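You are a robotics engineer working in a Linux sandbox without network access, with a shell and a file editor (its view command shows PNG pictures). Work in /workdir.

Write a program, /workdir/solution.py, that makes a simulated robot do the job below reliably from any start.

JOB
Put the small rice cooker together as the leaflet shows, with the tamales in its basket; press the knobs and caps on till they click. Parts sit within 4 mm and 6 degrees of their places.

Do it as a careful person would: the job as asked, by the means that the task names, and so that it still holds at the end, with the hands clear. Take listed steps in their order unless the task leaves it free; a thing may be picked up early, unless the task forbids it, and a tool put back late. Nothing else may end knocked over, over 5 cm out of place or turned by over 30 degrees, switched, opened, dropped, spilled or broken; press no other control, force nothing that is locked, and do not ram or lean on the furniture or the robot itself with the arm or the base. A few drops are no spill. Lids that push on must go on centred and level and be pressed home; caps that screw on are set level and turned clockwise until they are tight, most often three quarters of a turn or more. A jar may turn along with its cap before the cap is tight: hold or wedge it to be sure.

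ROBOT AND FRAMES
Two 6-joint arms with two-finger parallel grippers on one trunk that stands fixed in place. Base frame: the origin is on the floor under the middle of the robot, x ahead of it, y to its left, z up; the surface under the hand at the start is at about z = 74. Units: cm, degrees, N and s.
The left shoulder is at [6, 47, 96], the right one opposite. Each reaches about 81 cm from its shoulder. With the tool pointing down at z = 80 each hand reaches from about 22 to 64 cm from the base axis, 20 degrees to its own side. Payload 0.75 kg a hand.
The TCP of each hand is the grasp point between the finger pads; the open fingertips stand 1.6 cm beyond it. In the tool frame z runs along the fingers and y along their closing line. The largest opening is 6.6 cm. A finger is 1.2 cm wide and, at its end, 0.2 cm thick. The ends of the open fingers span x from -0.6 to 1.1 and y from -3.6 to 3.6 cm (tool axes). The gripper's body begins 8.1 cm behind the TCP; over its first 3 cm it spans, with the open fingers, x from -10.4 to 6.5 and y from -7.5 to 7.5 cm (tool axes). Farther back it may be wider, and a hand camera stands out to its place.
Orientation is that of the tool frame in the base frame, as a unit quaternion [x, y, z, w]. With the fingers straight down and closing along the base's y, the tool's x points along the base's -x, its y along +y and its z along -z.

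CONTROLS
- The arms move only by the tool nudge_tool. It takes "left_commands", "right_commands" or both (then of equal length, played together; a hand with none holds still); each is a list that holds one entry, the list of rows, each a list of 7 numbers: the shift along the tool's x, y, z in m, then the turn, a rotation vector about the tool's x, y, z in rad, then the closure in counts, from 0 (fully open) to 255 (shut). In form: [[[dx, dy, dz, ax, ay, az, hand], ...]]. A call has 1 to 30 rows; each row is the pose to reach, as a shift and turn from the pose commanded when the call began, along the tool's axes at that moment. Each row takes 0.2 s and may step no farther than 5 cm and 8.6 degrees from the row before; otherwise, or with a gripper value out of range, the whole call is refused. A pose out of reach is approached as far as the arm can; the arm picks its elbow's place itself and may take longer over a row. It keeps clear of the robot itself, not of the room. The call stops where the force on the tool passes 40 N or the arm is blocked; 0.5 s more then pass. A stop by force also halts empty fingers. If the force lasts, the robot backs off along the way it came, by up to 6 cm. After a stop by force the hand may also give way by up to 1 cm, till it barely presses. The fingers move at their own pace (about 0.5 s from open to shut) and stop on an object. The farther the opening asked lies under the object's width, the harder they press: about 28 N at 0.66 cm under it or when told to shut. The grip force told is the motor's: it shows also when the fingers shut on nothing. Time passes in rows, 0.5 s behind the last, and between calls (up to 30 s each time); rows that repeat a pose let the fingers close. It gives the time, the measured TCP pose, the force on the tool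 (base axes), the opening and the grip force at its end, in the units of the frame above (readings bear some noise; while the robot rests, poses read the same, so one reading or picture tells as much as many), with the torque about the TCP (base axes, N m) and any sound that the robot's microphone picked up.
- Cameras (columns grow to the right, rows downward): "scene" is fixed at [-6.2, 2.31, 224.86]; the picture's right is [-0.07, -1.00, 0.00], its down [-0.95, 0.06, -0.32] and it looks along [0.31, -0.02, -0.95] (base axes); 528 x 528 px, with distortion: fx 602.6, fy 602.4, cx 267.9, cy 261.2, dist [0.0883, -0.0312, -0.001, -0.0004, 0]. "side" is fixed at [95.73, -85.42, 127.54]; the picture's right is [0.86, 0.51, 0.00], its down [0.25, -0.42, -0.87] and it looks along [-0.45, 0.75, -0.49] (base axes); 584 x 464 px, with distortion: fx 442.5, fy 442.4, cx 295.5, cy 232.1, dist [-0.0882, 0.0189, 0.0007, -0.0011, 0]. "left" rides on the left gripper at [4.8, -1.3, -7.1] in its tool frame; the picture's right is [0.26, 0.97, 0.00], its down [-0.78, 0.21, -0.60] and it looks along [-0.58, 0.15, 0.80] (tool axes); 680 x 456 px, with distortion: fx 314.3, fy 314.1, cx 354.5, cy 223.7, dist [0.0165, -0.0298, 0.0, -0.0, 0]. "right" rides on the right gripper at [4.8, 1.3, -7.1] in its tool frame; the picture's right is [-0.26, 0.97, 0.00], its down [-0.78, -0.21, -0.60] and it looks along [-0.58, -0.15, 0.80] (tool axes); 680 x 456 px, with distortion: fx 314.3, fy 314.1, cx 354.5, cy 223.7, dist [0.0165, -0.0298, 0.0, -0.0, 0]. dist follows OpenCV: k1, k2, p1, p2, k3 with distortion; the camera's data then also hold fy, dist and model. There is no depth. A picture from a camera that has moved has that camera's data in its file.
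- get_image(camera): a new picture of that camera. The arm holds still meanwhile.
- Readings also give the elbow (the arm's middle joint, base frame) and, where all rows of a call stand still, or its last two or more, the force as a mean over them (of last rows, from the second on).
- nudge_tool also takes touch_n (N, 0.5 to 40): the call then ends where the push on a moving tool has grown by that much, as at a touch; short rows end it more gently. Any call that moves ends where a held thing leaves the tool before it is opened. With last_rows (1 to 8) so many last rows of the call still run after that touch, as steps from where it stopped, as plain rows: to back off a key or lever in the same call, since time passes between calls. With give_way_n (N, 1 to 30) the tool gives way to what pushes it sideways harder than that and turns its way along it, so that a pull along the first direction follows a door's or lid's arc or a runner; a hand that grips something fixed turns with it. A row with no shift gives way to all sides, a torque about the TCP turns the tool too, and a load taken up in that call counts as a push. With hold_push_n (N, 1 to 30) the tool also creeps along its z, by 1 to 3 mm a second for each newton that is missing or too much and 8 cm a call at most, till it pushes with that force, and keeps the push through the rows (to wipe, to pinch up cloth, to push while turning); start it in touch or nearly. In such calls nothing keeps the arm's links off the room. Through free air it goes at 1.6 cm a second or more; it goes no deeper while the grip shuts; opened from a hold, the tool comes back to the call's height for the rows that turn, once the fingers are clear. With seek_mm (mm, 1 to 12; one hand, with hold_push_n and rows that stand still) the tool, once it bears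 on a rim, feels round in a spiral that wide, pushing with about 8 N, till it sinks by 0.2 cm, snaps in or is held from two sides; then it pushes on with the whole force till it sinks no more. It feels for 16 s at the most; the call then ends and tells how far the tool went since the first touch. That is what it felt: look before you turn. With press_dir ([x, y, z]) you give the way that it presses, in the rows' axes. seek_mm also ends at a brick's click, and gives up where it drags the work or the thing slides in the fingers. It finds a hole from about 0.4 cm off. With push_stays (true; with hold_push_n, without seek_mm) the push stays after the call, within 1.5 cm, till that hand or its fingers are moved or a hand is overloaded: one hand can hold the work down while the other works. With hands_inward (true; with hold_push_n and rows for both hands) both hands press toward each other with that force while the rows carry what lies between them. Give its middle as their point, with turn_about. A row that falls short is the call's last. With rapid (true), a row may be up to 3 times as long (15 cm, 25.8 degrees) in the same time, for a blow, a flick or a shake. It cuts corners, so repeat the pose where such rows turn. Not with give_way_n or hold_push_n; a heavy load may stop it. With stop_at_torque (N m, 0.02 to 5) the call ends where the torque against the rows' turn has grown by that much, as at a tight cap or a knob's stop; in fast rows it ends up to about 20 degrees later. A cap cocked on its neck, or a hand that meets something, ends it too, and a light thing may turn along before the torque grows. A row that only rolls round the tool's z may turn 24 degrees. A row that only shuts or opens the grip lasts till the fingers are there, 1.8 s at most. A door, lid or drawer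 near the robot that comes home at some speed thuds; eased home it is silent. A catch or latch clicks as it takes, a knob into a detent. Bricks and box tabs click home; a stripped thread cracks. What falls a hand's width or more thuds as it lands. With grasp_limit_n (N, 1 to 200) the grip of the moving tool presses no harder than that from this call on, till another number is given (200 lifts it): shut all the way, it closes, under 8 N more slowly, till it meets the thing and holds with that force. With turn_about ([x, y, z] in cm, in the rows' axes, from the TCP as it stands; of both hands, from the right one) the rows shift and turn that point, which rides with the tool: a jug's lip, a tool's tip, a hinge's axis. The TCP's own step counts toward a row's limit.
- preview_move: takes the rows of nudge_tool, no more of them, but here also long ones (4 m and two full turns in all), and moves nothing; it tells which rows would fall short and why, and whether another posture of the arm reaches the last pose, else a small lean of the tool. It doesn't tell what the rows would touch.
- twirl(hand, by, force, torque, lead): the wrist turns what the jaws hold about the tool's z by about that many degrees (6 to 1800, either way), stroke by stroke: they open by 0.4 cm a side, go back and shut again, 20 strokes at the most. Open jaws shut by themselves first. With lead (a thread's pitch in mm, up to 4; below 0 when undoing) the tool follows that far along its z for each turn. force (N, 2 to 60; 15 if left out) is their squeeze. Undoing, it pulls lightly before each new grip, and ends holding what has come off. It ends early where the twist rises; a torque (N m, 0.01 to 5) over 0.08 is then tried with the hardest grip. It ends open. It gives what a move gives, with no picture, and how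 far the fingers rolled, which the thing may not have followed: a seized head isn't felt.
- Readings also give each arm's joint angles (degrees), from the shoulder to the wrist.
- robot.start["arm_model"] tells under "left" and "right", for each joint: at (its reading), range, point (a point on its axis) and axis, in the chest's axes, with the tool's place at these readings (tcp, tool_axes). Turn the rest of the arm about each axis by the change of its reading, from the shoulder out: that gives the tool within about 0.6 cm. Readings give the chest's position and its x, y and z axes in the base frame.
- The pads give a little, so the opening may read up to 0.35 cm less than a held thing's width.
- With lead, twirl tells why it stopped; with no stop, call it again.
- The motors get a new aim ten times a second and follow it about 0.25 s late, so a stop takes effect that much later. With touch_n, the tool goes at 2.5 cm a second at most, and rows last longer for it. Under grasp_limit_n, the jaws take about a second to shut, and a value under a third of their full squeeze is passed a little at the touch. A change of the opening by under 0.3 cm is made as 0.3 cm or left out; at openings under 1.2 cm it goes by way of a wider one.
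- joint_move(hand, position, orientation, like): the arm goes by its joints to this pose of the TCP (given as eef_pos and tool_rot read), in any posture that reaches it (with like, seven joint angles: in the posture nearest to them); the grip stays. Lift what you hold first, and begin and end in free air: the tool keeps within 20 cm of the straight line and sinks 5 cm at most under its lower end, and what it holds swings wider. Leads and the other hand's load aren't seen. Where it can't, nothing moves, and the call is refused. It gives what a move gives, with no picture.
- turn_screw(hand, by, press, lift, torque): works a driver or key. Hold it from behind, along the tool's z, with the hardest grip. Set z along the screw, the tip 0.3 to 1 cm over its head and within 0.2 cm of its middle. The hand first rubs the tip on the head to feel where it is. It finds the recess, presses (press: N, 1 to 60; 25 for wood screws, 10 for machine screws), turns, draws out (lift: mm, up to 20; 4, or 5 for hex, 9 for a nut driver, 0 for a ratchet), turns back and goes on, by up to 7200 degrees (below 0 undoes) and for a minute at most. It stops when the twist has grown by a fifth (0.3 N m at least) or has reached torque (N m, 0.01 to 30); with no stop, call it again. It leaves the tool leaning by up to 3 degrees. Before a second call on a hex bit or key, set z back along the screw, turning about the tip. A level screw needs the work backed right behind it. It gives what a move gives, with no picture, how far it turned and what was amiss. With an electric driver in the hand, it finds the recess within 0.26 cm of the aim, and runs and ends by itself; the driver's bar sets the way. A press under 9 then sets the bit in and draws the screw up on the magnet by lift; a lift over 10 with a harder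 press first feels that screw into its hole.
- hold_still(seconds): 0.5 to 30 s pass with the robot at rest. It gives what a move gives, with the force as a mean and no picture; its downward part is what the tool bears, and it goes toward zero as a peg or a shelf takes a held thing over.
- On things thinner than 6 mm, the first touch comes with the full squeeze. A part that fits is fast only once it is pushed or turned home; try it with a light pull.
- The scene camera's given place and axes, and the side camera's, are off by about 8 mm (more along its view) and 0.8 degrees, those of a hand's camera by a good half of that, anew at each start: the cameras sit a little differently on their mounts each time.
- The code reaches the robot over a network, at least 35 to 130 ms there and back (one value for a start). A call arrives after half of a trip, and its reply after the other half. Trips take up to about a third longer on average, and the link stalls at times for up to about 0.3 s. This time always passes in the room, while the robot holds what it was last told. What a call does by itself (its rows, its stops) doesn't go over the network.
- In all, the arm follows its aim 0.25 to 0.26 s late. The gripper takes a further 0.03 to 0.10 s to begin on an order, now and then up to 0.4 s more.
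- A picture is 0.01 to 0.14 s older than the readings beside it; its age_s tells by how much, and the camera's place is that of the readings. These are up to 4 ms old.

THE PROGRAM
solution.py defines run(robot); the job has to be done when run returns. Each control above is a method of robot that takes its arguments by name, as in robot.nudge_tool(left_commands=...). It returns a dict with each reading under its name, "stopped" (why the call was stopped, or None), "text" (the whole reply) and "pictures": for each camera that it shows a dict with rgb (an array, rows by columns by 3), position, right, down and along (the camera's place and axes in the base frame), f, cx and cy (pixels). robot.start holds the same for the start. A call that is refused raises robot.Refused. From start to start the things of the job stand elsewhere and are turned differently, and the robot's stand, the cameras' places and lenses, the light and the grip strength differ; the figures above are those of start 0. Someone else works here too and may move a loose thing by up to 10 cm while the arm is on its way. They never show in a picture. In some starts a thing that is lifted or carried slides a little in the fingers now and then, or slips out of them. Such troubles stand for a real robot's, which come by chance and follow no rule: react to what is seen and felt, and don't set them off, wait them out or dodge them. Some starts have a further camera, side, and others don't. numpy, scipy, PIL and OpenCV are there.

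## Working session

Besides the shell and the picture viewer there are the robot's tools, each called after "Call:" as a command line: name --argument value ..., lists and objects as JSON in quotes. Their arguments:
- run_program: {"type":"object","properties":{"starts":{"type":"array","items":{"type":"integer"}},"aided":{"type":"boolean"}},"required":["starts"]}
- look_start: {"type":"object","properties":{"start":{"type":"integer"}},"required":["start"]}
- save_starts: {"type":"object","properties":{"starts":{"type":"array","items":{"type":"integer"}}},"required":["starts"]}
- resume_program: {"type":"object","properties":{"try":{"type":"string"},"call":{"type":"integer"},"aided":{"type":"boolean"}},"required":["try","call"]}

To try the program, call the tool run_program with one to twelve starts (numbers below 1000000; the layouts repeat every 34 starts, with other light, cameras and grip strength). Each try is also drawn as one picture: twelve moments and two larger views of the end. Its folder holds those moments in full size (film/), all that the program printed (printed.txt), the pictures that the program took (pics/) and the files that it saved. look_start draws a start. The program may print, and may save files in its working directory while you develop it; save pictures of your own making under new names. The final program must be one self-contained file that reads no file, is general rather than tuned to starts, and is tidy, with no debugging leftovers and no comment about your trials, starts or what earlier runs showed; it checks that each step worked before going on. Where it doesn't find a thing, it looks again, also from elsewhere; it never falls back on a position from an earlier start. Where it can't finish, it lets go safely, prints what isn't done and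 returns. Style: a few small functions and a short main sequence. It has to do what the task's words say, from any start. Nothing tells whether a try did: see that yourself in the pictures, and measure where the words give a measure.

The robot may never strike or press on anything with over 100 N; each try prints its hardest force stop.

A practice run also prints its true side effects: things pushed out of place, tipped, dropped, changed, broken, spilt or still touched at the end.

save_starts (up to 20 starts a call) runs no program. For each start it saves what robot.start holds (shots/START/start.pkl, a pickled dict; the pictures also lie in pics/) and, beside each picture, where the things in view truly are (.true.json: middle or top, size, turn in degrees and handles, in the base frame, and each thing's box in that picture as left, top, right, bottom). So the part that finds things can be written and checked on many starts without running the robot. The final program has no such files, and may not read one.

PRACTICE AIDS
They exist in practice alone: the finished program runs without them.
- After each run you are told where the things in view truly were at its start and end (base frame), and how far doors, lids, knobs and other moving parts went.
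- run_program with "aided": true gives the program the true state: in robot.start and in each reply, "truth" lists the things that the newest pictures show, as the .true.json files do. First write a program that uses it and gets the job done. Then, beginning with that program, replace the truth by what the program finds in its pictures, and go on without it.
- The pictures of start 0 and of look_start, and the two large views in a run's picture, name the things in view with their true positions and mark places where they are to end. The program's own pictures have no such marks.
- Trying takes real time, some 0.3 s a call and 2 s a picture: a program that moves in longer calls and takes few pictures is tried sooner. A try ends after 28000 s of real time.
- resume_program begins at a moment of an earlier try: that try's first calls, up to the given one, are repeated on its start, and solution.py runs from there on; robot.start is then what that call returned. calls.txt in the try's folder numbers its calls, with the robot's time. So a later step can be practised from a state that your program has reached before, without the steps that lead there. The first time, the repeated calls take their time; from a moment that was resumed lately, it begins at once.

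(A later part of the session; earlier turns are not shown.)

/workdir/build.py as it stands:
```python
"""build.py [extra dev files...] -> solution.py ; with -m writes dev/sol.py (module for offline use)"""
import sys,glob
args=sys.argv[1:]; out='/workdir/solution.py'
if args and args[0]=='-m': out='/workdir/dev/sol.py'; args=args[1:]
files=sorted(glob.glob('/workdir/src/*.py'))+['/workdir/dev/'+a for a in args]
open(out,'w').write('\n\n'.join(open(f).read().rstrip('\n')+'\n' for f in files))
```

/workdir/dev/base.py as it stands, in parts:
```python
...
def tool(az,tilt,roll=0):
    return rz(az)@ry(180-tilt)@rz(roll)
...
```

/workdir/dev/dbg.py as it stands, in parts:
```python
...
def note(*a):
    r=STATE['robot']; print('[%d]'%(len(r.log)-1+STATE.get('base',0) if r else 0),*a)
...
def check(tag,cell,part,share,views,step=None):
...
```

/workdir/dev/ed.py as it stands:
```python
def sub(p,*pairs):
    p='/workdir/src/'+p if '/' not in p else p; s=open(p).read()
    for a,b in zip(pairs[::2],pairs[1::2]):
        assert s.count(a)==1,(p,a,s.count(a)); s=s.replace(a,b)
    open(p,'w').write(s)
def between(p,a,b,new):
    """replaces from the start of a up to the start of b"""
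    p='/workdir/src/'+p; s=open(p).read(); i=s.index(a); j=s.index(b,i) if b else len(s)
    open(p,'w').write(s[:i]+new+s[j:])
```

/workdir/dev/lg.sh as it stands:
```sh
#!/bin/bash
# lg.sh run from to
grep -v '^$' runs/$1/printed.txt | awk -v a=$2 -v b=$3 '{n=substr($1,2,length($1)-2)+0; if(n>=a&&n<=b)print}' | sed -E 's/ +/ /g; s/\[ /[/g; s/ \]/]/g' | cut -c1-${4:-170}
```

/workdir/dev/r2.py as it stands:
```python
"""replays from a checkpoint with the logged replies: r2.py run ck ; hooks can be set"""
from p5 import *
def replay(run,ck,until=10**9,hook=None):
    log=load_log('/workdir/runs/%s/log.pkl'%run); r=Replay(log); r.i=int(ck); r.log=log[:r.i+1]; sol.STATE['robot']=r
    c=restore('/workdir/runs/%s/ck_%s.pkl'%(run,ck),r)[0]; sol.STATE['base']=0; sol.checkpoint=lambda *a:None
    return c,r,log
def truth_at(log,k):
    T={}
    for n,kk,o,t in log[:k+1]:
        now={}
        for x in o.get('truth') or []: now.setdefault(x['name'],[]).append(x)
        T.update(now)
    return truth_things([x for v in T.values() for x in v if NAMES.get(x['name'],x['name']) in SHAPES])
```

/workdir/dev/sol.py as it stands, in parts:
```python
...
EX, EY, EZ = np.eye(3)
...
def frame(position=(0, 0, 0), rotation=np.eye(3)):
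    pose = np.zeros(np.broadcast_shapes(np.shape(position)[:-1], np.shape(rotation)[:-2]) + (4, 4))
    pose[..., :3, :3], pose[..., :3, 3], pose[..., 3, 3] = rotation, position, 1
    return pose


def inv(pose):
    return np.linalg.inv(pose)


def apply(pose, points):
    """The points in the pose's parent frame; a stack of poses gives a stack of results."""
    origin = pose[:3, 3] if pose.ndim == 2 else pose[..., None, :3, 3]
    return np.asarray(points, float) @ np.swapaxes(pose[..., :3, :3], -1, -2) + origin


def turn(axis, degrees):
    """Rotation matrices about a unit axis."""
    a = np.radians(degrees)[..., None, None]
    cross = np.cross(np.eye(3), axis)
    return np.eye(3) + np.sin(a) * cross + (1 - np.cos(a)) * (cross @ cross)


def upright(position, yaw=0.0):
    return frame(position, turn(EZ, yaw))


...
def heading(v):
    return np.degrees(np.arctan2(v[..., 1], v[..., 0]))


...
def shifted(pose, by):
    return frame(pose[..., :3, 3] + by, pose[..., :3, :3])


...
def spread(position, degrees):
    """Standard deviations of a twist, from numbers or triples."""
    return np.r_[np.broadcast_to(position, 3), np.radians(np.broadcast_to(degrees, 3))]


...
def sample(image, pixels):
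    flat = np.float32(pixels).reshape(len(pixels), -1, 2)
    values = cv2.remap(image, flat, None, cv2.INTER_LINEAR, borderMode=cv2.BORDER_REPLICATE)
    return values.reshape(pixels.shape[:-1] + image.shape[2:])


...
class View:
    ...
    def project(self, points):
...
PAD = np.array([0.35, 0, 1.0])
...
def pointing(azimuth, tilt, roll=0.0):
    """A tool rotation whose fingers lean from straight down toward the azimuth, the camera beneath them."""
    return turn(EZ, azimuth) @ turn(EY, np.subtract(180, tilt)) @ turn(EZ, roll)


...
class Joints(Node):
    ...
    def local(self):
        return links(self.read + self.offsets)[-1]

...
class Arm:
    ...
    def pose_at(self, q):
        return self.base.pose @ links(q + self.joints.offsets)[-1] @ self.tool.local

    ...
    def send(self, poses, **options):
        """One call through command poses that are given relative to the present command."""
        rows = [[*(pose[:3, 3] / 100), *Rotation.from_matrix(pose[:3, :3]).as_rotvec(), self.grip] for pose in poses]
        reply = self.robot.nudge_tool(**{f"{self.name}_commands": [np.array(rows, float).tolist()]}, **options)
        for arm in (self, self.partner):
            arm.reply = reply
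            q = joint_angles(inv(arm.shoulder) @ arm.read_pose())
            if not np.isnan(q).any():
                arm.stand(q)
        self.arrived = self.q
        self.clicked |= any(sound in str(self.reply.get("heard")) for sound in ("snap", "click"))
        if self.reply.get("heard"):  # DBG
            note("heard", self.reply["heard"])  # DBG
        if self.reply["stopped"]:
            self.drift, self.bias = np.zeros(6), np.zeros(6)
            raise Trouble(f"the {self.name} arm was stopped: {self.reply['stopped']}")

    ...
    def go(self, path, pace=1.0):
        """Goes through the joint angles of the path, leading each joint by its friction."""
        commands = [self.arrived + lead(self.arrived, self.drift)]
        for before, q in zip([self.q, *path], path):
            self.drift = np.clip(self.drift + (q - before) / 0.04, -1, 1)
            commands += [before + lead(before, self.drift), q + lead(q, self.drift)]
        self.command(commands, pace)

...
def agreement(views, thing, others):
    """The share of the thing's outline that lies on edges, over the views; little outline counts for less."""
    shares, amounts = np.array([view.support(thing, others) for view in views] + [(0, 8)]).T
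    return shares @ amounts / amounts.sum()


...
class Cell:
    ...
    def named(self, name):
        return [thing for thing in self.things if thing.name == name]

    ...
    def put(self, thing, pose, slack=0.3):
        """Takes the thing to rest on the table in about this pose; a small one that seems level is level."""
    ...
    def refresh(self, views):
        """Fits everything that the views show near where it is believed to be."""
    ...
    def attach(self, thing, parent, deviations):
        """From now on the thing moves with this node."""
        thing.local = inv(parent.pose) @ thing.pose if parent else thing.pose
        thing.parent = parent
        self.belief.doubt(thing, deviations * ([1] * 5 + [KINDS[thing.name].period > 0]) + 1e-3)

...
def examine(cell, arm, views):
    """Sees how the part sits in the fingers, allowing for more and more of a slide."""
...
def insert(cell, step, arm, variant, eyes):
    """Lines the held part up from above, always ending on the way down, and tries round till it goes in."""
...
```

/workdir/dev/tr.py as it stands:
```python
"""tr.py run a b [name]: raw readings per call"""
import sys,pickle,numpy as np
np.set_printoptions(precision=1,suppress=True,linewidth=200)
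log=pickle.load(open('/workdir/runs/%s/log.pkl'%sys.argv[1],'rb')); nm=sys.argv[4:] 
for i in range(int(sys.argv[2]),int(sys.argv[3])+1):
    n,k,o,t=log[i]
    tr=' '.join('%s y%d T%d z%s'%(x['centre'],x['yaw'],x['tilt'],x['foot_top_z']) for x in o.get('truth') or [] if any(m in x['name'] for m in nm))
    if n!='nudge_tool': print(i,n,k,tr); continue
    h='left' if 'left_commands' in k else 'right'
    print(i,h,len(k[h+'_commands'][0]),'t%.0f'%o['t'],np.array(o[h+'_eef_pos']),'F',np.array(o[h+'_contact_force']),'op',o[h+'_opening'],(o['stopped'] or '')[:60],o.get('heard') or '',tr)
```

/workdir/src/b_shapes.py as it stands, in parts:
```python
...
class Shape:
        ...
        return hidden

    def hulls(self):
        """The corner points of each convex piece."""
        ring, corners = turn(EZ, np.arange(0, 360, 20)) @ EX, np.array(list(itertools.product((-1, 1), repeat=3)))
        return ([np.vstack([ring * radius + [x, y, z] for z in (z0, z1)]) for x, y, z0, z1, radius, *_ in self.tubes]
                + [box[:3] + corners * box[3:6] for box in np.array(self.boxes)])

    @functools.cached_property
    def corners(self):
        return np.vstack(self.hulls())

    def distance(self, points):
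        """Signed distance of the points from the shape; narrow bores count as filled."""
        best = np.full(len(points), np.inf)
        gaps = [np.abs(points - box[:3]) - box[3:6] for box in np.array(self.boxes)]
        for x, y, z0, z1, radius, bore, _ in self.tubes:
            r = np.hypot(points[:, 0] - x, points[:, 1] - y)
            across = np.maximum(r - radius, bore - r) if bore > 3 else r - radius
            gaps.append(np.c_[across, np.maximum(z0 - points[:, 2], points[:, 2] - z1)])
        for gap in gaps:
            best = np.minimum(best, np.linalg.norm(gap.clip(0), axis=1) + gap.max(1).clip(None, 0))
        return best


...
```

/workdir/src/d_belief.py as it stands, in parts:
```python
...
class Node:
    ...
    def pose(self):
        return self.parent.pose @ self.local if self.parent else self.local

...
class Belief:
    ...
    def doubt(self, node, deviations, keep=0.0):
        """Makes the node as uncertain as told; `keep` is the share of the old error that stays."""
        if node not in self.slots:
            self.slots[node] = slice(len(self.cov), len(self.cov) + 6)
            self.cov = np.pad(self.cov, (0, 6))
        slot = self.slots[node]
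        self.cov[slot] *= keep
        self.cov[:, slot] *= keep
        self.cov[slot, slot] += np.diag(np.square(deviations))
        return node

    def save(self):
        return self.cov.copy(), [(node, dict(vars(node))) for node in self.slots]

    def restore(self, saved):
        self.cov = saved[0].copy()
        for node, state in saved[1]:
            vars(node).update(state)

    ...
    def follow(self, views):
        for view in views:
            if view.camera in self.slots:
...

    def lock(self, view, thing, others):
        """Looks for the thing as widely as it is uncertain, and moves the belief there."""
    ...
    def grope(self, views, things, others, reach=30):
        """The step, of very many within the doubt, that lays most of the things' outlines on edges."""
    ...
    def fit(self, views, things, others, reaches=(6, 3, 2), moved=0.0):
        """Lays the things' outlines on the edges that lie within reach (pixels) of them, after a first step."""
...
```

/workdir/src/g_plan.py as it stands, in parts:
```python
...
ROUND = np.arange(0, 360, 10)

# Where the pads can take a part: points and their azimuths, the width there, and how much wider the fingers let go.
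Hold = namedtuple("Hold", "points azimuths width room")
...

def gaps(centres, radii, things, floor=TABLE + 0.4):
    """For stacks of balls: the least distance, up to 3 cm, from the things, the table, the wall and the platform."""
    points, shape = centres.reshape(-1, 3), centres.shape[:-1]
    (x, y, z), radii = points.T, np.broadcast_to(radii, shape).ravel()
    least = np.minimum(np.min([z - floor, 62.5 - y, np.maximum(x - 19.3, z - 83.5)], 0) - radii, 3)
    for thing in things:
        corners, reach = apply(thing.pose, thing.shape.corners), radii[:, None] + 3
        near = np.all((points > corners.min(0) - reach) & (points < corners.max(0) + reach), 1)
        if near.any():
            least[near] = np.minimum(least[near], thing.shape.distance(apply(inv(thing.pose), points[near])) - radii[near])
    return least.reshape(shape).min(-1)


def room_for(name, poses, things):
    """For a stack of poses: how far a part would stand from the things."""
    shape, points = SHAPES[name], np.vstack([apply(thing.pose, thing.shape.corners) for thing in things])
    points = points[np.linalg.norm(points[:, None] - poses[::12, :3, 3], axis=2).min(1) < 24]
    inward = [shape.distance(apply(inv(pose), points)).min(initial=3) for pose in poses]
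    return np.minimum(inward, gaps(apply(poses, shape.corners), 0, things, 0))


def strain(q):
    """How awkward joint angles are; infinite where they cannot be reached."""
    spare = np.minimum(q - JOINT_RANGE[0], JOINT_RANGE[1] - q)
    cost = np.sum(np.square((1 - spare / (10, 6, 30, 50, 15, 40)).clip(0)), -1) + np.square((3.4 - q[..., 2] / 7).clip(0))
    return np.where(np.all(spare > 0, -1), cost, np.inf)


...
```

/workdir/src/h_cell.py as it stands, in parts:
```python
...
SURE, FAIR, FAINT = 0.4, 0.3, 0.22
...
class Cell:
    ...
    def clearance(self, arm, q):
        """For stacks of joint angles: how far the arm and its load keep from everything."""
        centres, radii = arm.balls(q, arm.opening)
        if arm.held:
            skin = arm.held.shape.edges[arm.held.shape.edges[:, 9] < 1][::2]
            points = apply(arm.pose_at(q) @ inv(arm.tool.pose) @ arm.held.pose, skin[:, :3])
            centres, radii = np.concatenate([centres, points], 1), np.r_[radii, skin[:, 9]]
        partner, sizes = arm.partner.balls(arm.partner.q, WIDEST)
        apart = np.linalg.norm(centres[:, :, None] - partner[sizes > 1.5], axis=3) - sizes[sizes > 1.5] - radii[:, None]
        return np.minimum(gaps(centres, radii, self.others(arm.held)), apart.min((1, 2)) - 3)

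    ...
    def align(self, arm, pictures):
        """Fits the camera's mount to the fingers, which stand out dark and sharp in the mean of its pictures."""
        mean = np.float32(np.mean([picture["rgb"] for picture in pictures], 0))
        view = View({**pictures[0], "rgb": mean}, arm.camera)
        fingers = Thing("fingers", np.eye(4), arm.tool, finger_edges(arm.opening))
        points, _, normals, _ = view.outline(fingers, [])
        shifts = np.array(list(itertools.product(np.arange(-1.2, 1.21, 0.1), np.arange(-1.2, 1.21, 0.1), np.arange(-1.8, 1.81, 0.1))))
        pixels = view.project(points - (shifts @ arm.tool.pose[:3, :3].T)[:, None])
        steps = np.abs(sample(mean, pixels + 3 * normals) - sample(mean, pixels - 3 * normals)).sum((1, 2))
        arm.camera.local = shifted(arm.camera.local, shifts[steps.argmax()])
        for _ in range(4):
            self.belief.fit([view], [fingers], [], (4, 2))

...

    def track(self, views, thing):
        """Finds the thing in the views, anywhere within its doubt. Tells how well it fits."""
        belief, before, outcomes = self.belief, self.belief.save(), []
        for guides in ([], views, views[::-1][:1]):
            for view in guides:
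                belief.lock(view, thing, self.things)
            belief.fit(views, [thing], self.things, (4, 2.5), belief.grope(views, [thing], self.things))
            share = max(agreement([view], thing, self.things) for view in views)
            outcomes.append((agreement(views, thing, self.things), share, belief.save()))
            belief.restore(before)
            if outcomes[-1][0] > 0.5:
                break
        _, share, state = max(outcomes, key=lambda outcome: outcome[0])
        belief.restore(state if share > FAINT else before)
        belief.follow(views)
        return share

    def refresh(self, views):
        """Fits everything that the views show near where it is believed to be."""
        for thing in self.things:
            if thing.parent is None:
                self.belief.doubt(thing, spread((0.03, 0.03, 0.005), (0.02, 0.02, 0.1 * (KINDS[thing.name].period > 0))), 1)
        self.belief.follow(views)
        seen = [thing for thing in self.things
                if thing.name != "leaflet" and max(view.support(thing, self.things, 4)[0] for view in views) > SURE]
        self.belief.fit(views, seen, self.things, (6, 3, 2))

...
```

```bash
cd /workdir; for s in 12 38 2; do dev/lg.sh 016_start$s 37 60 150 | grep plan | head -2; python dev/tr.py 016_start$s 46 62 body | cut -c1-220; echo; done
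```

```text
[37] plan body left 0.01 (array([55., 8.]), np.float64(-58.0)) tilt 25.0 lean 0.0 -3.8 -1.6
46 left 6 t92 [47.3  3.8 86. ] F [-0.3  1.5 -4.3] op 1.41 stopped in row 5 (left hand): the arm was blocked; the comma  [52.9, 3.3, 80.7] y-89 T6 z[73.4, 88.1]
47 left 2 t93 [47.3  3.8 86. ] F [-1.4  1.1 -4.7] op 1.41   [52.9, 3.3, 80.7] y-89 T5 z[73.4, 88.0]
48 left 7 t95 [47.   4.1 87.3] F [ -4.2   4.3 -13.2] op 1.41   [52.4, 3.7, 81.8] y-89 T8 z[73.9, 89.7]
49 left 2 t96 [46.4  4.5 84.5] F [-6.8  4.2 -3.2] op 1.44 stopped in row 2 (left hand): the force on the tool passed i  [52.3, 3.7, 79.7] y-90 T0 z[74.0, 85.5]
50 left 2 t98 [46.4  4.5 84.5] F [-6.7  5.2 -4.7] op 1.44   [52.3, 3.7, 79.8] y-90 T0 z[74.0, 85.5]
51 left 7 t100 [46.4  5.  86.1] F [ -2.6   2.6 -11.6] op 1.37   [51.8, 4.1, 80.7] y-91 T6 z[73.6, 87.8]
52 left 2 t101 [45.3  5.1 84.5] F [-4.3  2.8 -1.6] op 1.44 stopped in row 2 (left hand): the force on the tool passed i  [51.1, 4.1, 79.7] y-91 T0 z[74.0, 85.5]
53 left 2 t102 [45.3  5.1 84.5] F [-3.8  1.8 -1.7] op 1.44   [51.1, 4.1, 79.7] y-91 T0 z[74.0, 85.5]
54 left 7 t105 [45.3  5.5 85.7] F [  4.5  -1.8 -11.8] op 1.37   [50.7, 4.5, 80.5] y-92 T5 z[73.7, 87.2]
55 left 2 t106 [44.4  5.8 84.6] F [-7.9  6.4 -2.8] op 1.44 stopped in row 2 (left hand): the force on the tool passed i  [50.1, 4.7, 79.8] y-93 T0 z[74.0, 85.6]
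56 left 2 t107 [44.4  5.8 84.6] F [-7.1  5.7 -3.6] op 1.41   [50.1, 4.7, 79.8] y-93 T0 z[74.0, 85.7]
57 left 7 t110 [44.3  6.1 85.9] F [  1.1  -0.3 -12.1] op 1.37   [49.7, 5.0, 80.6] y-92 T5 z[73.7, 87.5]
58 left 8 t112 [45.5 10.3 88.7] F [-13.5   8.2 -10.2] op 1.41   [49.6, 6.6, 83.6] y-120 T5 z[76.3, 90.9]
59 get_image {'camera': 'left'} [49.6, 6.6, 83.6] y-120 T5 z[76.3, 90.9]
60 left 7 t115 [45.8 10.1 85.3] F [ 11.6  -7.1 -11.9] op 1.41   [50.3, 6.6, 80.4] y-120 T1 z[74.4, 86.4]
61 left 7 t117 [45.6 10.  84.9] F [ 1.7 -1.2 -6.8] op 1.41   [50.1, 6.4, 80.0] y-120 T1 z[74.0, 86.0]
62 left 2 t118 [45.6 10.  84.8] F [ 1.3 -0.9 -7.2] op 1.41   [50.1, 6.4, 79.9] y-120 T1 z[73.9, 85.9]

[37] plan body left 0.03 (array([54., 6.]), np.float64(-31.0)) tilt 30.0 lean 0.0 -3.8 -0.2
46 left 5 t97 [51.5  4.5 84.8] F [ 2.2 -1.2 -7. ] op 1.5   [57.3, 4.4, 79.8] y-91 T0 z[74.0, 85.5]
47 left 7 t98 [51.2  4.9 86.2] F [  9.   -5.9 -18.4] op 1.5   [56.5, 4.9, 80.6] y-89 T6 z[73.7, 87.5]
48 left 6 t100 [51.1  4.8 86.3] F [-7.7  4.4 -5.9] op 1.53 stopped in row 4 (left hand): the arm was blocked; the comma  [56.4, 4.8, 80.6] y-90 T6 z[73.6, 87.6]
49 left 2 t101 [51.1  4.8 86.3] F [-7.1  4.7 -5.2] op 1.53   [56.4, 4.8, 80.6] y-90 T6 z[73.7, 87.6]
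50 left 7 t104 [50.7  5.2 87. ] F [ -4.2   2.3 -15. ] op 1.53   [55.7, 5.3, 81.0] y-90 T8 z[73.5, 88.6]
51 left 2 t105 [50.1  5.2 84.9] F [-13.1   7.1  -3.4] op 1.53 stopped in row 2 (left hand): the force on the tool passed i  [55.8, 5.1, 79.8] y-92 T0 z[74.0, 85.6]
52 left 2 t106 [50.1  5.2 85. ] F [-11.5   7.9  -3.6] op 1.53   [55.8, 5.1, 79.8] y-92 T0 z[74.0, 85.6]
53 left 7 t109 [50.   5.6 85.9] F [ -0.3   0.5 -12. ] op 1.5   [55.4, 5.5, 80.4] y-92 T4 z[73.8, 86.9]
54 left 2 t110 [49.2  5.8 85. ] F [-10.6   7.1  -4.7] op 1.53 stopped in row 2 (left hand): the force on the tool passed i  [54.9, 5.6, 79.8] y-93 T0 z[74.0, 85.7]
55 left 2 t111 [49.2  5.8 85. ] F [-10.5   8.2  -5. ] op 1.5   [54.9, 5.6, 79.8] y-93 T0 z[74.0, 85.7]
56 left 7 t113 [49.1  6.1 85.8] F [  1.7  -0.9 -12. ] op 1.5   [54.5, 6.0, 80.3] y-92 T4 z[73.8, 86.8]
57 left 5 t115 [48.4  6.3 85. ] F [-9.7  7.4 -4.3] op 1.53 stopped in row 5 (left hand): the force on the tool passed i  [54.0, 6.1, 79.8] y-93 T0 z[74.0, 85.6]
58 left 2 t116 [48.4  6.3 85. ] F [-10.3   7.5  -3.7] op 1.53   [54.0, 6.1, 79.8] y-93 T0 z[74.0, 85.6]
59 left 7 t118 [48.3  6.5 86.1] F [  2.7  -1.5 -12.5] op 1.5   [53.6, 6.4, 80.4] y-92 T4 z[73.7, 87.1]
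60 left 8 t121 [48.6 11.2 89. ] F [-14.7   7.  -10.6] op 1.53   [53.1, 8.5, 83.1] y-119 T7 z[75.4, 90.8]
61 get_image {'camera': 'left'} [53.1, 8.5, 83.1] y-119 T7 z[75.4, 90.8]
62 left 7 t123 [48.8 10.7 85. ] F [ 19.4 -11.1  -8.3] op 1.53   [53.8, 7.8, 79.7] y-120 T0 z[74.0, 85.5]

[37] plan body left 0.0 (array([42., 6.]), np.float64(-72.0)) tilt 20.0 lean 0.0 -3.9 -8.4
[52] plan body right 0.02 (array([41., 7.]), np.float64(-72.0)) tilt 30.0 lean 0.0 -3.9 6.4
46 get_image {'camera': 'left'} [42.6, 5.8, 79.7] y3 T0 z[74.0, 85.5]
47 get_image {'camera': 'right'} [42.6, 5.8, 79.7] y3 T0 z[74.0, 85.5]
48 right 8 t95 [ 22.2 -27.9 105.8] F [-0.6  1.2 -4.7] op 6.59   [42.6, 5.8, 79.7] y3 T0 z[74.0, 85.5]
49 left 6 t97 [ 30.9  22.8 104.2] F [-1.9  3.2 -2.7] op 6.59   [42.6, 5.8, 79.7] y3 T0 z[74.0, 85.5]
50 get_image {'camera': 'left'} [42.6, 5.8, 79.7] y3 T0 z[74.0, 85.5]
51 left 9 t100 [ 22.9  13.1 104. ] F [-4.1  6.8 -3.5] op 6.59   [42.6, 5.8, 79.7] y3 T0 z[74.0, 85.5]
52 get_image {'camera': 'left'} [42.6, 5.8, 79.7] y3 T0 z[74.0, 85.5]
53 left 8 t104 [ 22.1  27.8 106. ] F [ 3.4 -5.9  3.3] op 6.59   [42.6, 5.8, 79.7] y3 T0 z[74.0, 85.5]
54 right 2 t105 [ 22.3 -27.8 106.1] F [-0.9  0.  -2.6] op 4.42   [42.6, 5.8, 79.7] y3 T0 z[74.0, 85.5]
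55 right 14 t109 [46.7  1.8 88.8] F [-5.1 -7.   1.4] op 4.42   [42.6, 5.8, 79.7] y3 T0 z[74.0, 85.5]
56 get_image {'camera': 'right'} [42.6, 5.8, 79.7] y3 T0 z[74.0, 85.5]
57 right 7 t111 [48.5  4.  85.2] F [ -9.6 -11.2   1.6] op 4.42   [42.6, 5.8, 79.7] y3 T0 z[74.0, 85.5]
58 get_image {'camera': 'right'} [42.6, 5.8, 79.7] y3 T0 z[74.0, 85.5]
59 right 2 t113 [48.5  4.  85.2] F [-8.8 -8.6  1.7] op 1.44   [42.6, 5.7, 79.7] y3 T0 z[74.0, 85.5]
60 right 5 t114 [48.6  4.2 85.3] F [-1.8 -1.8 -5.4] op 1.44   [42.6, 5.8, 79.8] y4 T0 z[74.0, 85.5]
61 right 9 t117 [48.3  3.4 86.2] F [  7.2   9.5 -19.2] op 1.47   [42.3, 4.7, 80.3] y4 T3 z[73.7, 87.0]
62 right 6 t118 [48.4  3.4 86.3] F [ 0.7 -0.6 -5.4] op 1.47 stopped in row 4 (right hand): the arm was blocked; the comm  [42.4, 4.6, 80.4] y5 T4 z[73.6, 87.2]
```

```bash
cd /workdir; python - <<'E'
import cv2,numpy as np,glob
ims=[]
for s in (4,6,7,17,2,10):
    f=sorted(glob.glob('shots/%d/pics/*scene.png'%s))[0]
    im=cv2.imread(f)[90:370,20:510]; im=cv2.resize(im,None,fx=1.5,fy=1.5,interpolation=cv2.INTER_CUBIC); cv2.putText(im,str(s),(10,30),0,1,(0,0,255),2); ims.append(im)
cv2.imwrite('v/a.png',np.vstack([np.hstack(ims[i:i+2]) for i in (0,2,4)]))
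E
```

```text
(no output)
```

View /workdir/v/a.png

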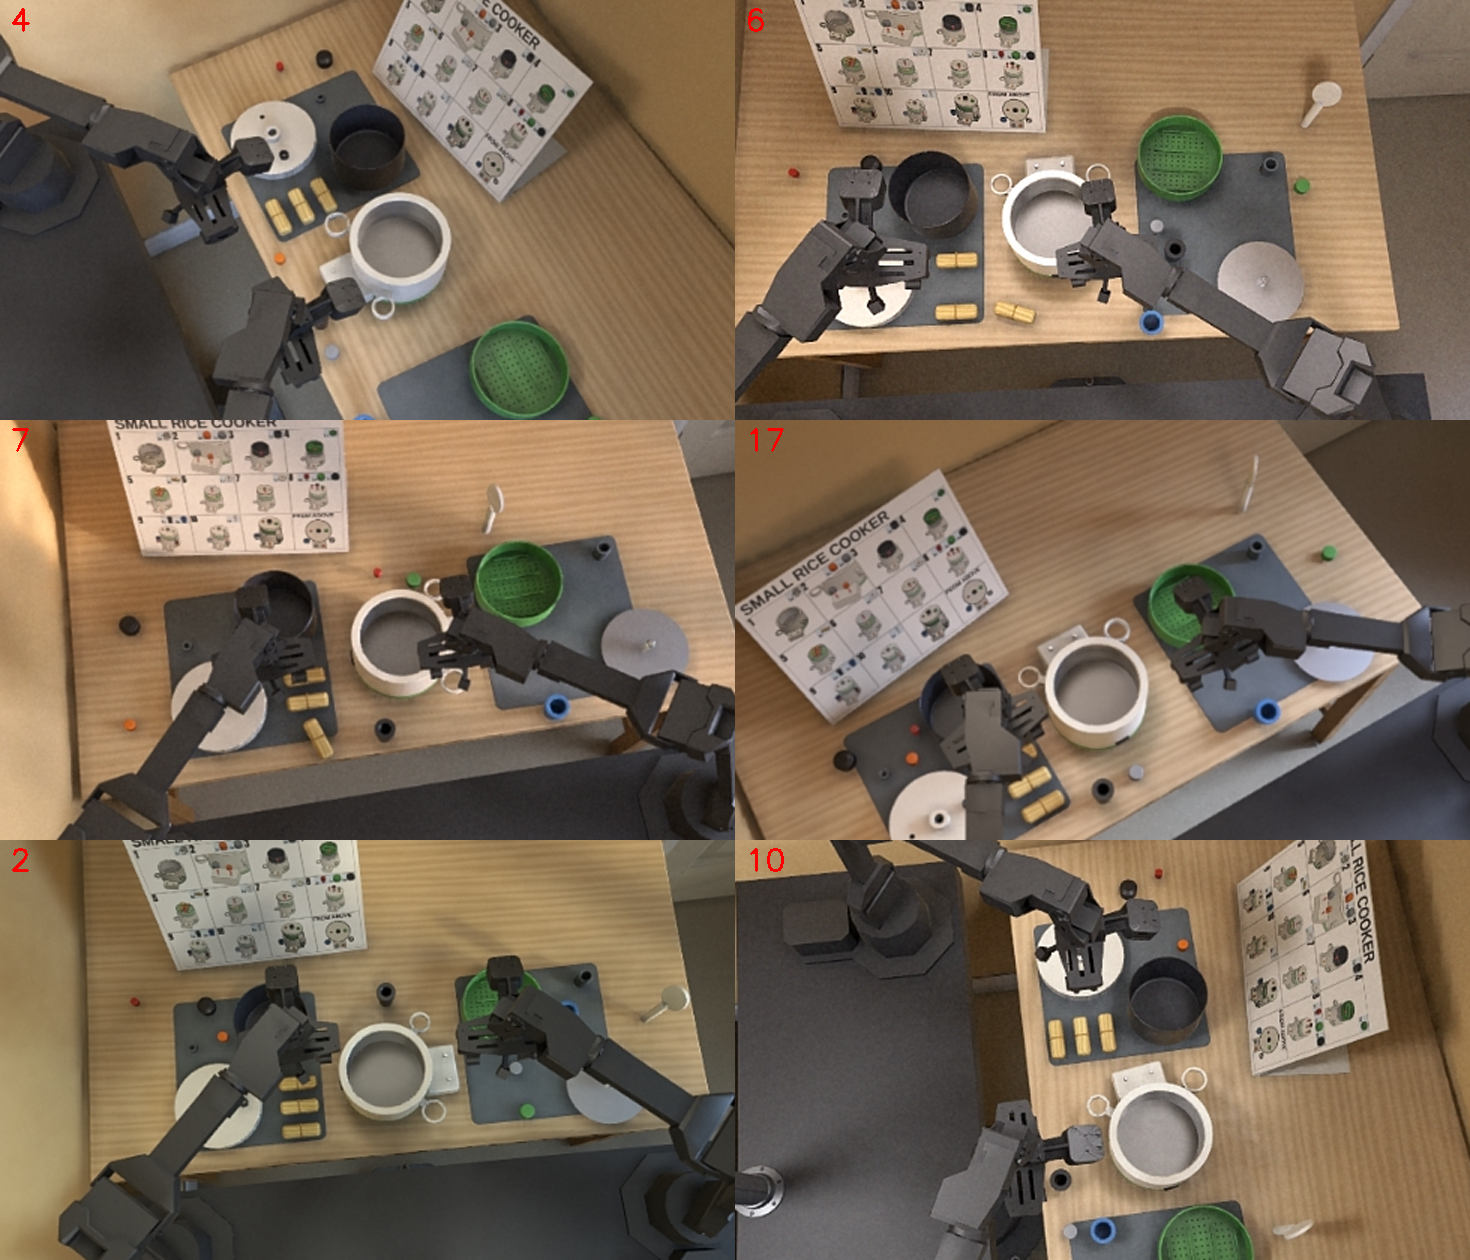

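```bash
cd /workdir; python - <<'E'
import cv2,numpy as np
r='runs/016_start32/'
L=lambda n:cv2.imread(r+n+'.jpg')
cv2.imwrite('v/a.png',np.vstack([np.hstack([L('d442_pick'),L('d465_pick')]),np.hstack([L('d453_held'),L('d508_held')]),L('d517_over')]))
E
```

```text
(no output)
```

View /workdir/v/a.png

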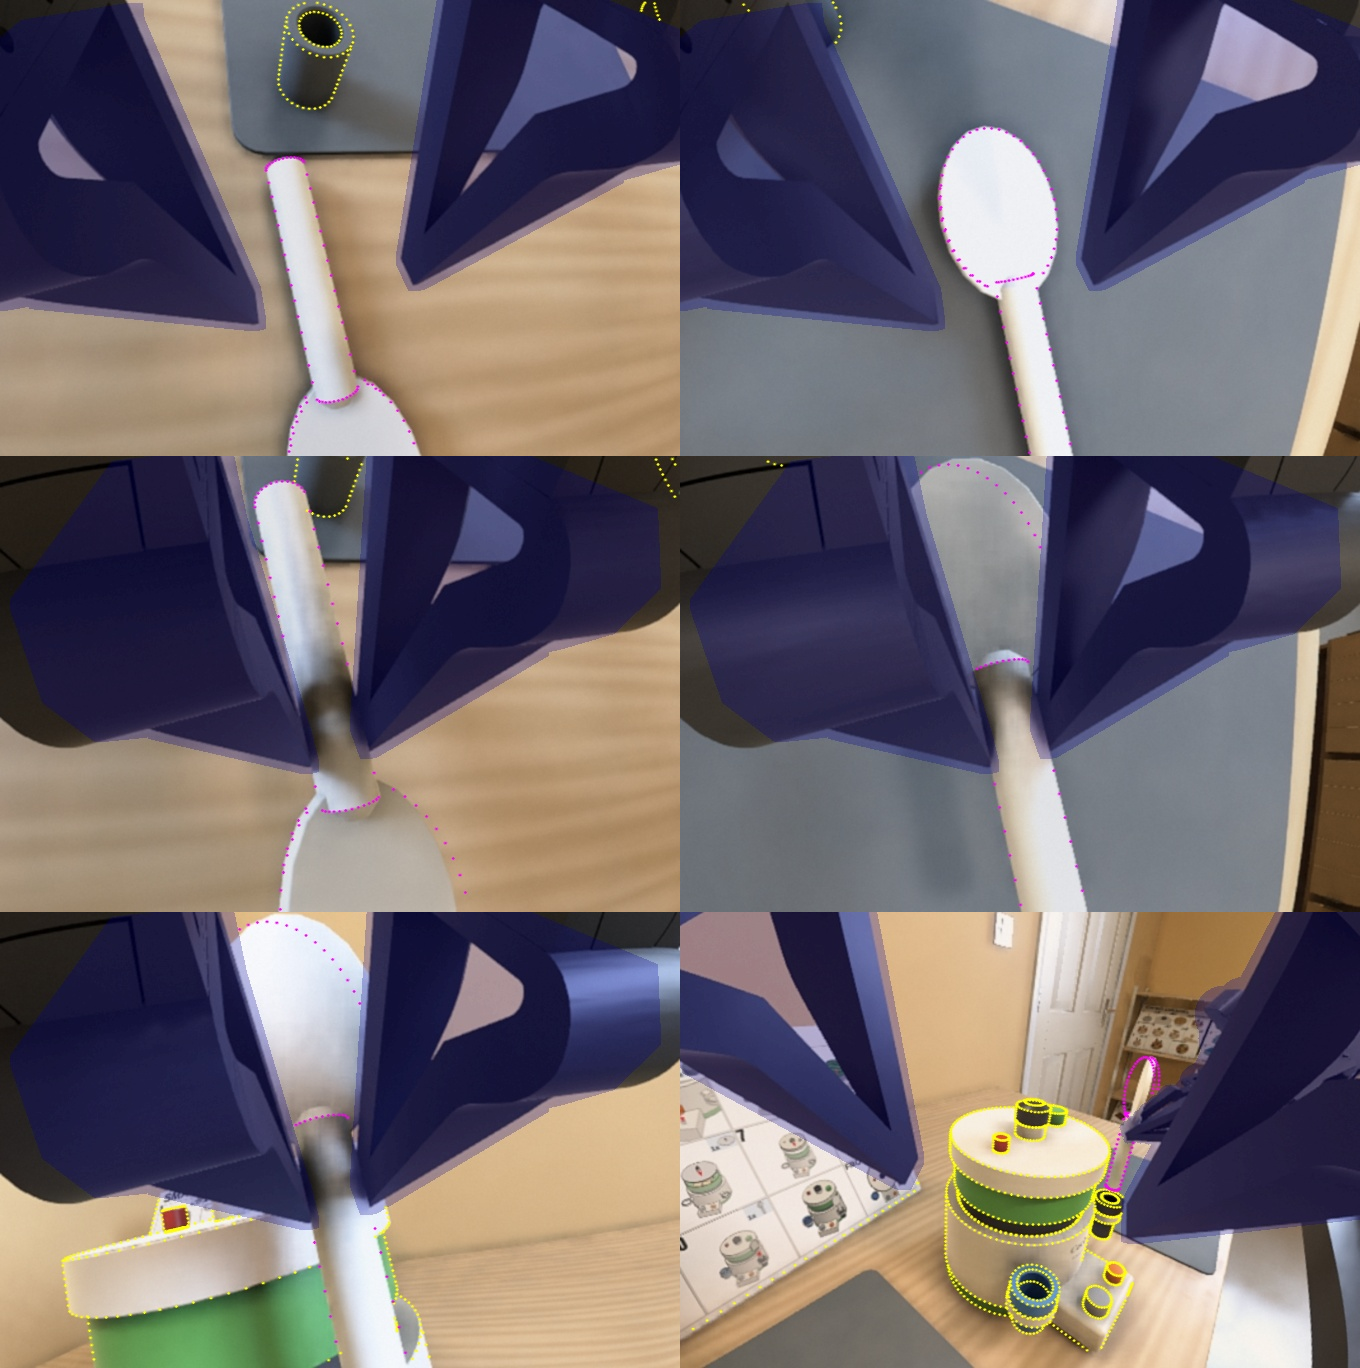

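```bash
cd /workdir; cat dev/ed.py
cat > /tmp/e1.py <<'E'
import sys; sys.path.insert(0,'/workdir/dev')
from ed import *
sub('src/b_shapes.py','''    def distance(self, points):''','''    @functools.cached_property
    def skin(self):
        """Centres and radii of small balls along the edges."""
        edges = self.edges[self.edges[:, 9] < 1][::2]
        return edges[:, :3], edges[:, 9]

    def distance(self, points):''')
sub('src/d_belief.py','''        """Makes the node as uncertain as told; `keep` is the share of the old error that stays."""''',
'''        """Makes the node uncertain by six deviations, or by rows of twists; `keep` is the share of the old error that stays."""''',
'''        self.cov[slot, slot] += np.diag(np.square(deviations))''','''        twists = np.diag(deviations) if np.ndim(deviations) == 1 else np.array(deviations)
        self.cov[slot, slot] += twists.T @ twists''')
between('src/g_plan.py','def room_for','def strain','')
between('src/g_plan.py','# Where the pads can take','def gaps','''# Where the pads can take a part: points with their azimuths and costs, the width, and how much wider the fingers let go.
Hold = namedtuple("Hold", "points azimuths costs width room")
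Move = namedtuple("Move", "cost arm grasp target final")


def round_hold(height, radius, offsets=(0,)):
    points = np.vstack([turn(EZ, ROUND) @ (offset, 0, height) for offset in offsets])
    return Hold(points, np.tile(ROUND, len(offsets)), 1.5 * np.hypot(*points.T[:2]), 2 * radius, 1.6)


def wall_hold(height, radius, thickness):
    points = turn(EZ, ROUND) @ (radius, 0, height)
    return Hold(np.vstack([points, points]), np.r_[ROUND + 90, ROUND - 90], np.zeros(2 * len(ROUND)), thickness, 2.2)


def length_hold(height, width):
    along = np.tile((0, -1, 1, -2, 2), 2)
    return Hold(along[:, None] * EX + height * EZ, np.repeat([0, 180], 5), 0.05 * along ** 2, width, 0.7)


HOLDS = {
    "timer knob": round_hold(1.45, 1.35), "button cap": round_hold(1.38, 1.05), "vent cap": round_hold(1.4, 1.45),
    "lid knob": round_hold(1.4, 1.9), "float valve": round_hold(2.35, 0.79), "drip cup": round_hold(4.35, 2.29),
    "paddle holder": round_hold(5.6, 1.99), "paddle": round_hold(8.0, 0.9, (0, 0.3, -0.3)),
    "inner lid": round_hold(2.6, 0.8), "outer lid": round_hold(3.55, 1.7), "tamale": length_hold(1.7, 2.7),
    "pot": wall_hold(8.5, 7.4, 0.2), "basket": wall_hold(3.7, 8.245, 0.25), "body": wall_hold(9.8, 8.52, 1.4),
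}


@functools.cache
def grasps(name):
    """All tool poses, in the part's frame, in which it can be held, and how little each is liked."""
    hold, tilts = HOLDS[name], np.arange(-175, 180, 5)[:, None]
    poses = frame(hold.points, pointing(hold.azimuths, tilts)) @ frame(-PAD)
    return poses.reshape(-1, 4, 4), (np.square((tilts - 20) / 70) + hold.costs).ravel()


''')
sub('src/h_cell.py','''            skin = arm.held.shape.edges[arm.held.shape.edges[:, 9] < 1][::2]
            points = apply(arm.pose_at(q) @ inv(arm.tool.pose) @ arm.held.pose, skin[:, :3])
            centres, radii = np.concatenate([centres, points], 1), np.r_[radii, skin[:, 9]]
''','''            points, sizes = arm.held.shape.skin
            points = apply(arm.pose_at(q) @ inv(arm.tool.pose) @ arm.held.pose, points)
            centres, radii = np.concatenate([centres, points], 1), np.r_[radii, sizes]
''','''        shifts = np.array(list(itertools.product(np.arange(-1.2, 1.21, 0.1), np.arange(-1.2, 1.21, 0.1), np.arange(-1.8, 1.81, 0.1))))
        pixels = view.project(points - (shifts @ arm.tool.pose[:3, :3].T)[:, None])
        steps = np.abs(sample(mean, pixels + 3 * normals) - sample(mean, pixels - 3 * normals)).sum((1, 2))
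        arm.camera.local = shifted(arm.camera.local, shifts[steps.argmax()])
''','''        shifts, steps = 0.1 * np.mgrid[-12:13, -12:13, -18:19].reshape(3, -1).T, []
        for batch in np.array_split(shifts @ arm.tool.pose[:3, :3].T, 25):
            pixels = view.project(points - batch[:, None])
            steps.extend(np.abs(sample(mean, pixels + 3 * normals) - sample(mean, pixels - 3 * normals)).sum((1, 2)))
        arm.camera.local = shifted(arm.camera.local, shifts[np.argmax(steps)])
''')
between('src/h_cell.py','    def track(','    def refresh','''    def track(self, views, thing):
        """Finds the thing in the views, anywhere within its doubt. Tells how well it fits."""
        belief, rolls, outcomes = self.belief, [0], []
        if thing.name == "paddle":
            rolls += [-14, 14, -28, 28]
            belief.doubt(thing, [np.r_[0, 0, 0, 0.1 * thing.local[:3, 2]], spread(0.05, 0)], 1)
        before = belief.save()
        for roll in rolls:
            for guides in ([], views, views[::-1][:1]):
                thing.local = thing.local @ upright((0, 0, 0), roll)
                for view in guides:
                    belief.lock(view, thing, self.things)
                belief.fit(views, [thing], self.things, (4, 2.5), belief.grope(views, [thing], self.things))
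                share = max(agreement([view], thing, self.things) for view in views)
                outcomes.append((agreement(views, thing, self.things) - abs(roll) / 1000, share, belief.save()))
                belief.restore(before)
                if outcomes[-1][0] > 0.5:
                    break
        note("rolls", np.array([o[0] for o in outcomes])) if len(rolls) > 1 else 0  # DBG
        _, share, state = max(outcomes, key=lambda outcome: outcome[0])
        belief.restore(state if share > FAINT else before)
        belief.follow(views)
        return share

''')
E
python /tmp/e1.py; python build.py -m rec.py dbg.py; ls runs/016_start32/ck* | tail -30 | tr '\n' ' '; cat dev/r3.py | head -30; cat dev/off.py
```

```text
def sub(p,*pairs):
    p='/workdir/src/'+p if '/' not in p else p; s=open(p).read()
    for a,b in zip(pairs[::2],pairs[1::2]):
        assert s.count(a)==1,(p,a,s.count(a)); s=s.replace(a,b)
    open(p,'w').write(s)
def between(p,a,b,new):
    """replaces from the start of a up to the start of b"""
    p='/workdir/src/'+p; s=open(p).read(); i=s.index(a); j=s.index(b,i) if b else len(s)
    open(p,'w').write(s[:i]+new+s[j:])
runs/016_start32/ck_123.pkl runs/016_start32/ck_155.pkl runs/016_start32/ck_188.pkl runs/016_start32/ck_219.pkl runs/016_start32/ck_254.pkl runs/016_start32/ck_285.pkl runs/016_start32/ck_314.pkl runs/016_start32/ck_338.pkl runs/016_start32/ck_362.pkl runs/016_start32/ck_37.pkl runs/016_start32/ck_386.pkl runs/016_start32/ck_407.pkl runs/016_start32/ck_429.pkl runs/016_start32/ck_438.pkl runs/016_start32/ck_461.pkl runs/016_start32/ck_480.pkl runs/016_start32/ck_494.pkl runs/016_start32/ck_531.pkl runs/016_start32/ck_63.pkl runs/016_start32/ck_93.pkl from r2 import *
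import os; os.chdir('/tmp')
c,r,log=replay('014_start57',144)
sol.check=lambda tag,*a:print(tag)
def state(tag,views):
    B=c.named('basket')[0]; body=c.named('body')[0]; part=c.arms[1].held or B
    print('  ',tag.ljust(16),*[np.round([v.support(t,c.things)[0] for t in (body,B,part)],2) for v in views],'body',body.pose[:3,3],'B',B.pose[:3,3],heading((inv(body.pose)@B.pose)[:3,0]).round(1),*[apply(a.tool.pose@inv(a.base.pose@a.joints.local),[0,0,0])*0+a.tool.pose[:3,3]-(a.base.pose@a.joints.local)[:3,3] for a in c.arms])
TR,RF=c.track,c.refresh
def tr(v,t):
    if r.i>155: state('before',v)
    s=TR(v,t)
    if r.i>155: state('track '+t.name,v)
    return s
def rf(v):
    RF(v)
    if r.i>155: state('refresh',v)
c.track,c.refresh=tr,rf
try: advance(c,STEPS[4])
except Exception as e: traceback.print_exc()
"""offline helpers"""
from sol import *
from mont import mont
import glob,sys
NAMES={'small cooker body':'body','small inner pot':'pot','steamer basket':'basket','rice paddle':'paddle'}
def truth_things(tr):
    out=[]
    for t in tr:
        n=NAMES.get(t['name'],t['name']); R=turn(EZ,t['yaw']); p=np.array(t['centre'])-EZ*t['size'][2]/2
        if t['tilt']==0: p[2]=t['foot_top_z'][0]
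        if n=='body': p=p+R@[.15,2.7,0]
        th=Thing(n,frame(p,R)); th.tilt=t['tilt']; th.raw=t; out.append(th)
    return out
def all_truth(log):
    T={}
    for n,k,o,t in log:
        for x in o.get('truth') or []:
            if not any(y['name']==x['name'] and np.linalg.norm(np.subtract(x['centre'],y['centre']))<1 for y in T.values()): T[len(T)]=x
    return truth_things(T.values())
def draw(view,things,others=None,s=1):
    im=view.rgb[:,:,::-1].copy(); im[view.free==0]=im[view.free==0]//2+np.uint8([40,0,0])
    im=cv2.resize(im,None,fx=s,fy=s,interpolation=cv2.INTER_CUBIC)
    for t in things:
        _,px,n,w=view.outline(t,things if others is None else others)
        for p,ww in zip(px,w): cv2.circle(im,tuple(np.int32(((p+.5)*s-.5)*16)),10*s+4,(255,0,255) if ww==1 else (0,255,255),-1,cv2.LINE_AA,4)
    return im
class Stub:
    def __init__(s,log): s.start=log[0][2]
def shots(log,tags=('tour',)):
    out=[]
    for n,k,o,t in log:
        if n=='nudge_tool': last=o
        if n=='get_image' and t in tags:
            h=k['camera']; s=1 if h=='left' else -1
            q=joint_angles(inv(frame((6,47*s,96)))@frame(last[h+'_eef_pos'],Rotation.from_quat(last[h+'_tool_rot']).as_matrix()))
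            out.append((h,q,last[h+'_opening'],o['pictures'][h]))
    return out
class Replay:
    def __init__(s,log): s.start=log[0][2]; s.all=log; s.i=0; s.log=log[:1]
    def __getattr__(s,name):
        def f(**k):
            s.i+=1; assert s.all[s.i][0]==name,(s.i,name); s.log=s.all[:s.i+1]; return s.all[s.i][2]
        return f
def pictures(log):
    """index, hand, q, opening, picture, truth"""
    out=[]
    for i,(n,k,o,t) in enumerate(log):
        if n!='get_image': last=o
        elif k['camera']!='scene':
            h=k['camera']; s=1 if h=='left' else -1
            qs={g:joint_angles(inv(frame(np.add(log[0][2]['chest position'],(6,47*(1 if g=='left' else -1),0))))@frame(last[g+'_eef_pos'],Rotation.from_quat(last[g+'_tool_rot']).as_matrix())) for g in('left','right')}
            out.append((i,h,qs,last,o['pictures'][h],o.get('truth')))
    return out
def refcell(run):
    log=load_log('/workdir/runs/%s/log.pkl'%run); ref=Cell(Stub(log))
    for a,(o,b,c) in zip(ref.arms,pickle.load(open('/workdir/runs/%s/ref.pkl'%run,'rb'))):
        a.joints.offsets,a.base.local,a.camera.local=o,b,c
        for n in (a.joints,a.base,a.camera): ref.belief.doubt(n,np.ones(6)*1e-4)
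    return ref,{p[0]:p for p in pictures(log)}
def refview(ref,p):
    i,h,qs,last,pic,tr=p
    for a in ref.arms: a.reply=last; a.stand(qs[a.name]); a.tool.local=np.eye(4); ref.belief.doubt(a.tool,spread(0.04,0.1))
    ref.things=truth_things([x for x in tr if NAMES.get(x['name'],x['name']) in SHAPES])
    return ref.view(ref.arms[h=='right'],pic)Traceback (most recent call last):
  File "/tmp/e1.py", line 14, in <module>
    between('src/g_plan.py','def room_for','def strain','')
    ~~~~~~~^^^^^^^^^^^^^^^^^^^^^^^^^^^^^^^^^^^^^^^^^^^^^^^^
  File "/workdir/dev/ed.py", line 8, in between
    p='/workdir/src/'+p; s=open(p).read(); i=s.index(a); j=s.index(b,i) if b else len(s)
                           ~~~~^^^
FileNotFoundError: [Errno 2] No such file or directory: '/workdir/src/src/g_plan.py'
```

```bash
cd /workdir; sed -i "s#    p='/workdir/src/'+p; s=open(p).read(); i=s.index(a)#    p='/workdir/src/'+p if '/' not in p else p; s=open(p).read(); i=s.index(a)#" dev/ed.py
python - <<'E'
s=open('/tmp/e1.py').read()
i=s.index("sub('src/b_shapes.py'"); j=s.index("between('src/g_plan.py','def room_for'")
exec(s[:i]+s[j:])
E
python build.py -m rec.py dbg.py
cat > dev/r6.py <<'E'
"""replays an errand from a checkpoint with the logged moves (plan may differ): paddle roll"""
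from r2 import *
import os; os.chdir('/tmp')
run,ck,end=sys.argv[1],sys.argv[2],int(sys.argv[3])
c,r,log=replay(run,ck); part=c.named('paddle')[0]
roll=lambda:np.degrees(np.arcsin(part.pose[2,0])).round(1) if part.pose[2,2]<.7 else heading((inv(c.named('body')[0].pose)@part.pose)[:3,0]).round(1)
print('start roll',roll())
held=None
while r.i<end:
    n,k,o,t=log[r.i+1]
    if n=='nudge_tool':
        a=c.arms['right_commands' in k]; g=k[a.name+'_commands'][0][-1][-1]
        try: a.send([np.eye(4)])
        except Trouble: pass
        if g==255 and not a.held:
            a.pinch.local,a.held=frame(PAD),part; c.attach(part,a.pinch,spread(.02,.1)); c.belief.doubt(a.pinch,spread(.1,1.5)); print('grip')
        if g<250 and a.held: a.held=None; c.put(part,part.pose); print('release')
    else:
        V=[]
        while log[r.i+1][0]=='get_image': V.append(c.view(c.arms[log[r.i+1][1]['camera']=='right']))
        a=[a for a in c.arms if a.held]
        if a: examine(c,a[0],V)
        else: s=c.track(V,part); c.refresh(V); sol.check('t',c,part,s,V)
        print('    roll',roll())
E
cd dev; OMP_NUM_THREADS=1 python r6.py 016_start32 438 457 | cut -c1-200;  OMP_NUM_THREADS=1 python r6.py 016_start32 494 531 | cut -c1-200
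```

```text
start roll 8.4
[442] rolls [0.64 0.61 0.62 0.55 0.59]
[442] t paddle 0.64/0.52  | err [-0.08 -0.   -0.45] T90 dy-0
    roll 8.8
[446] rolls [0.68 0.53 0.62 0.47 0.44 0.44 0.58]
[446] t paddle 0.68/0.35  | err [-0.02 -0.01 -0.21] T90 dy-1
    roll 8.8
grip
[453] rolls [0.07 0.13 0.13 0.03 0.12 0.12 0.03 0.12 0.11 0.02 0.11 0.11 0.02 0.09 0.09]
[453] rolls [0.05 0.24 0.24 0.03 0.23 0.23 0.06 0.21 0.21 0.06 0.21 0.21 0.04 0.2  0.2 ]
[453] held paddle 0.18/0.29  | err [-0.63 -0.66 -1.01] T90 dy3 hand [-0.71  0.66  0.42] [ 0.9 -3.9 -3.5]
start roll 10.6
[497] rolls [0.68 0.51 0.66 0.38 0.44 0.45 0.55]
[497] t paddle 0.68/0.00  | err [-0.1  -0.13 -0.07] T90 dy0
    roll 14.5
[501] rolls [0.68 0.67 0.66 0.39 0.39 0.4  0.24 0.24 0.25]
[501] t paddle 0.68/0.02  | err [-0.1  -0.13 -0.11] T90 dy0
    roll 14.7
grip
[508] rolls [0.27 0.37 0.37 0.31 0.39 0.39 0.27 0.33 0.33 0.43 0.5  0.5  0.21 0.28 0.28]
[508] held paddle 0.51/0.07  | err [ 0.24  0.1  -0.17] T90 dy-1 hand [0.1  0.14 0.16] [-0.2  1.6  0.4]
    roll -15.3
[514] rolls [0.61 0.53 0.61 0.51 0.59]
[514] held paddle 0.62/0.21  | err [-0.04  0.    0.13] T1 dy-0 hand [0.25 0.16 0.04] [-0.2  1.9  0.3]
    roll -159.3
[517] rolls [0.62 0.55 0.61 0.54 0.59]
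[517] held paddle 0.63/0.20  | err [-0.01 -0.05  0.09] T1 dy-1 hand [0.36 0.15 0.03] [-0.2  1.7  0.3]
    roll -160.2
[523] rolls [0.52 0.42 0.43 0.42 0.5  0.27 0.5  0.4  0.33 0.4  0.29 0.24 0.27]
[523] held paddle 0.55/0.28  | err [ 0.03 -0.07 -0.09] T1 dy-1 hand [0.47 0.14 0.07] [-0.1  1.1  0.3]
    roll -160.5
[527] rolls [0.46 0.47 0.46 0.38 0.36 0.37 0.47 0.26 0.46 0.27 0.31 0.28 0.19 0.2  0.21]
[527] held paddle 0.48/0.26  | err [ 0.08 -0.04 -0.14] T4 dy-1 hand [0.5  0.14 0.06] [-0.2  1.2  0.3]
    roll -159.8
release
[531] rolls [0.56 0.48 0.46 0.46 0.53 0.45 0.27 0.27 0.37 0.21 0.35]
[531] t paddle 0.62/0.39  | err [ 0.03 -0.05 -0.09] T0 dy-1
    roll -160.9Traceback (most recent call last):
  File "/workdir/dev/r6.py", line 22, in <module>
    if a: examine(c,a[0],V)
          ~~~~~~~^^^^^^^^^^
  File "/workdir/dev/sol.py", line 1514, in examine
    raise Trouble(f"the {part.name} has slipped")
sol.Trouble: the paddle has slipped
```

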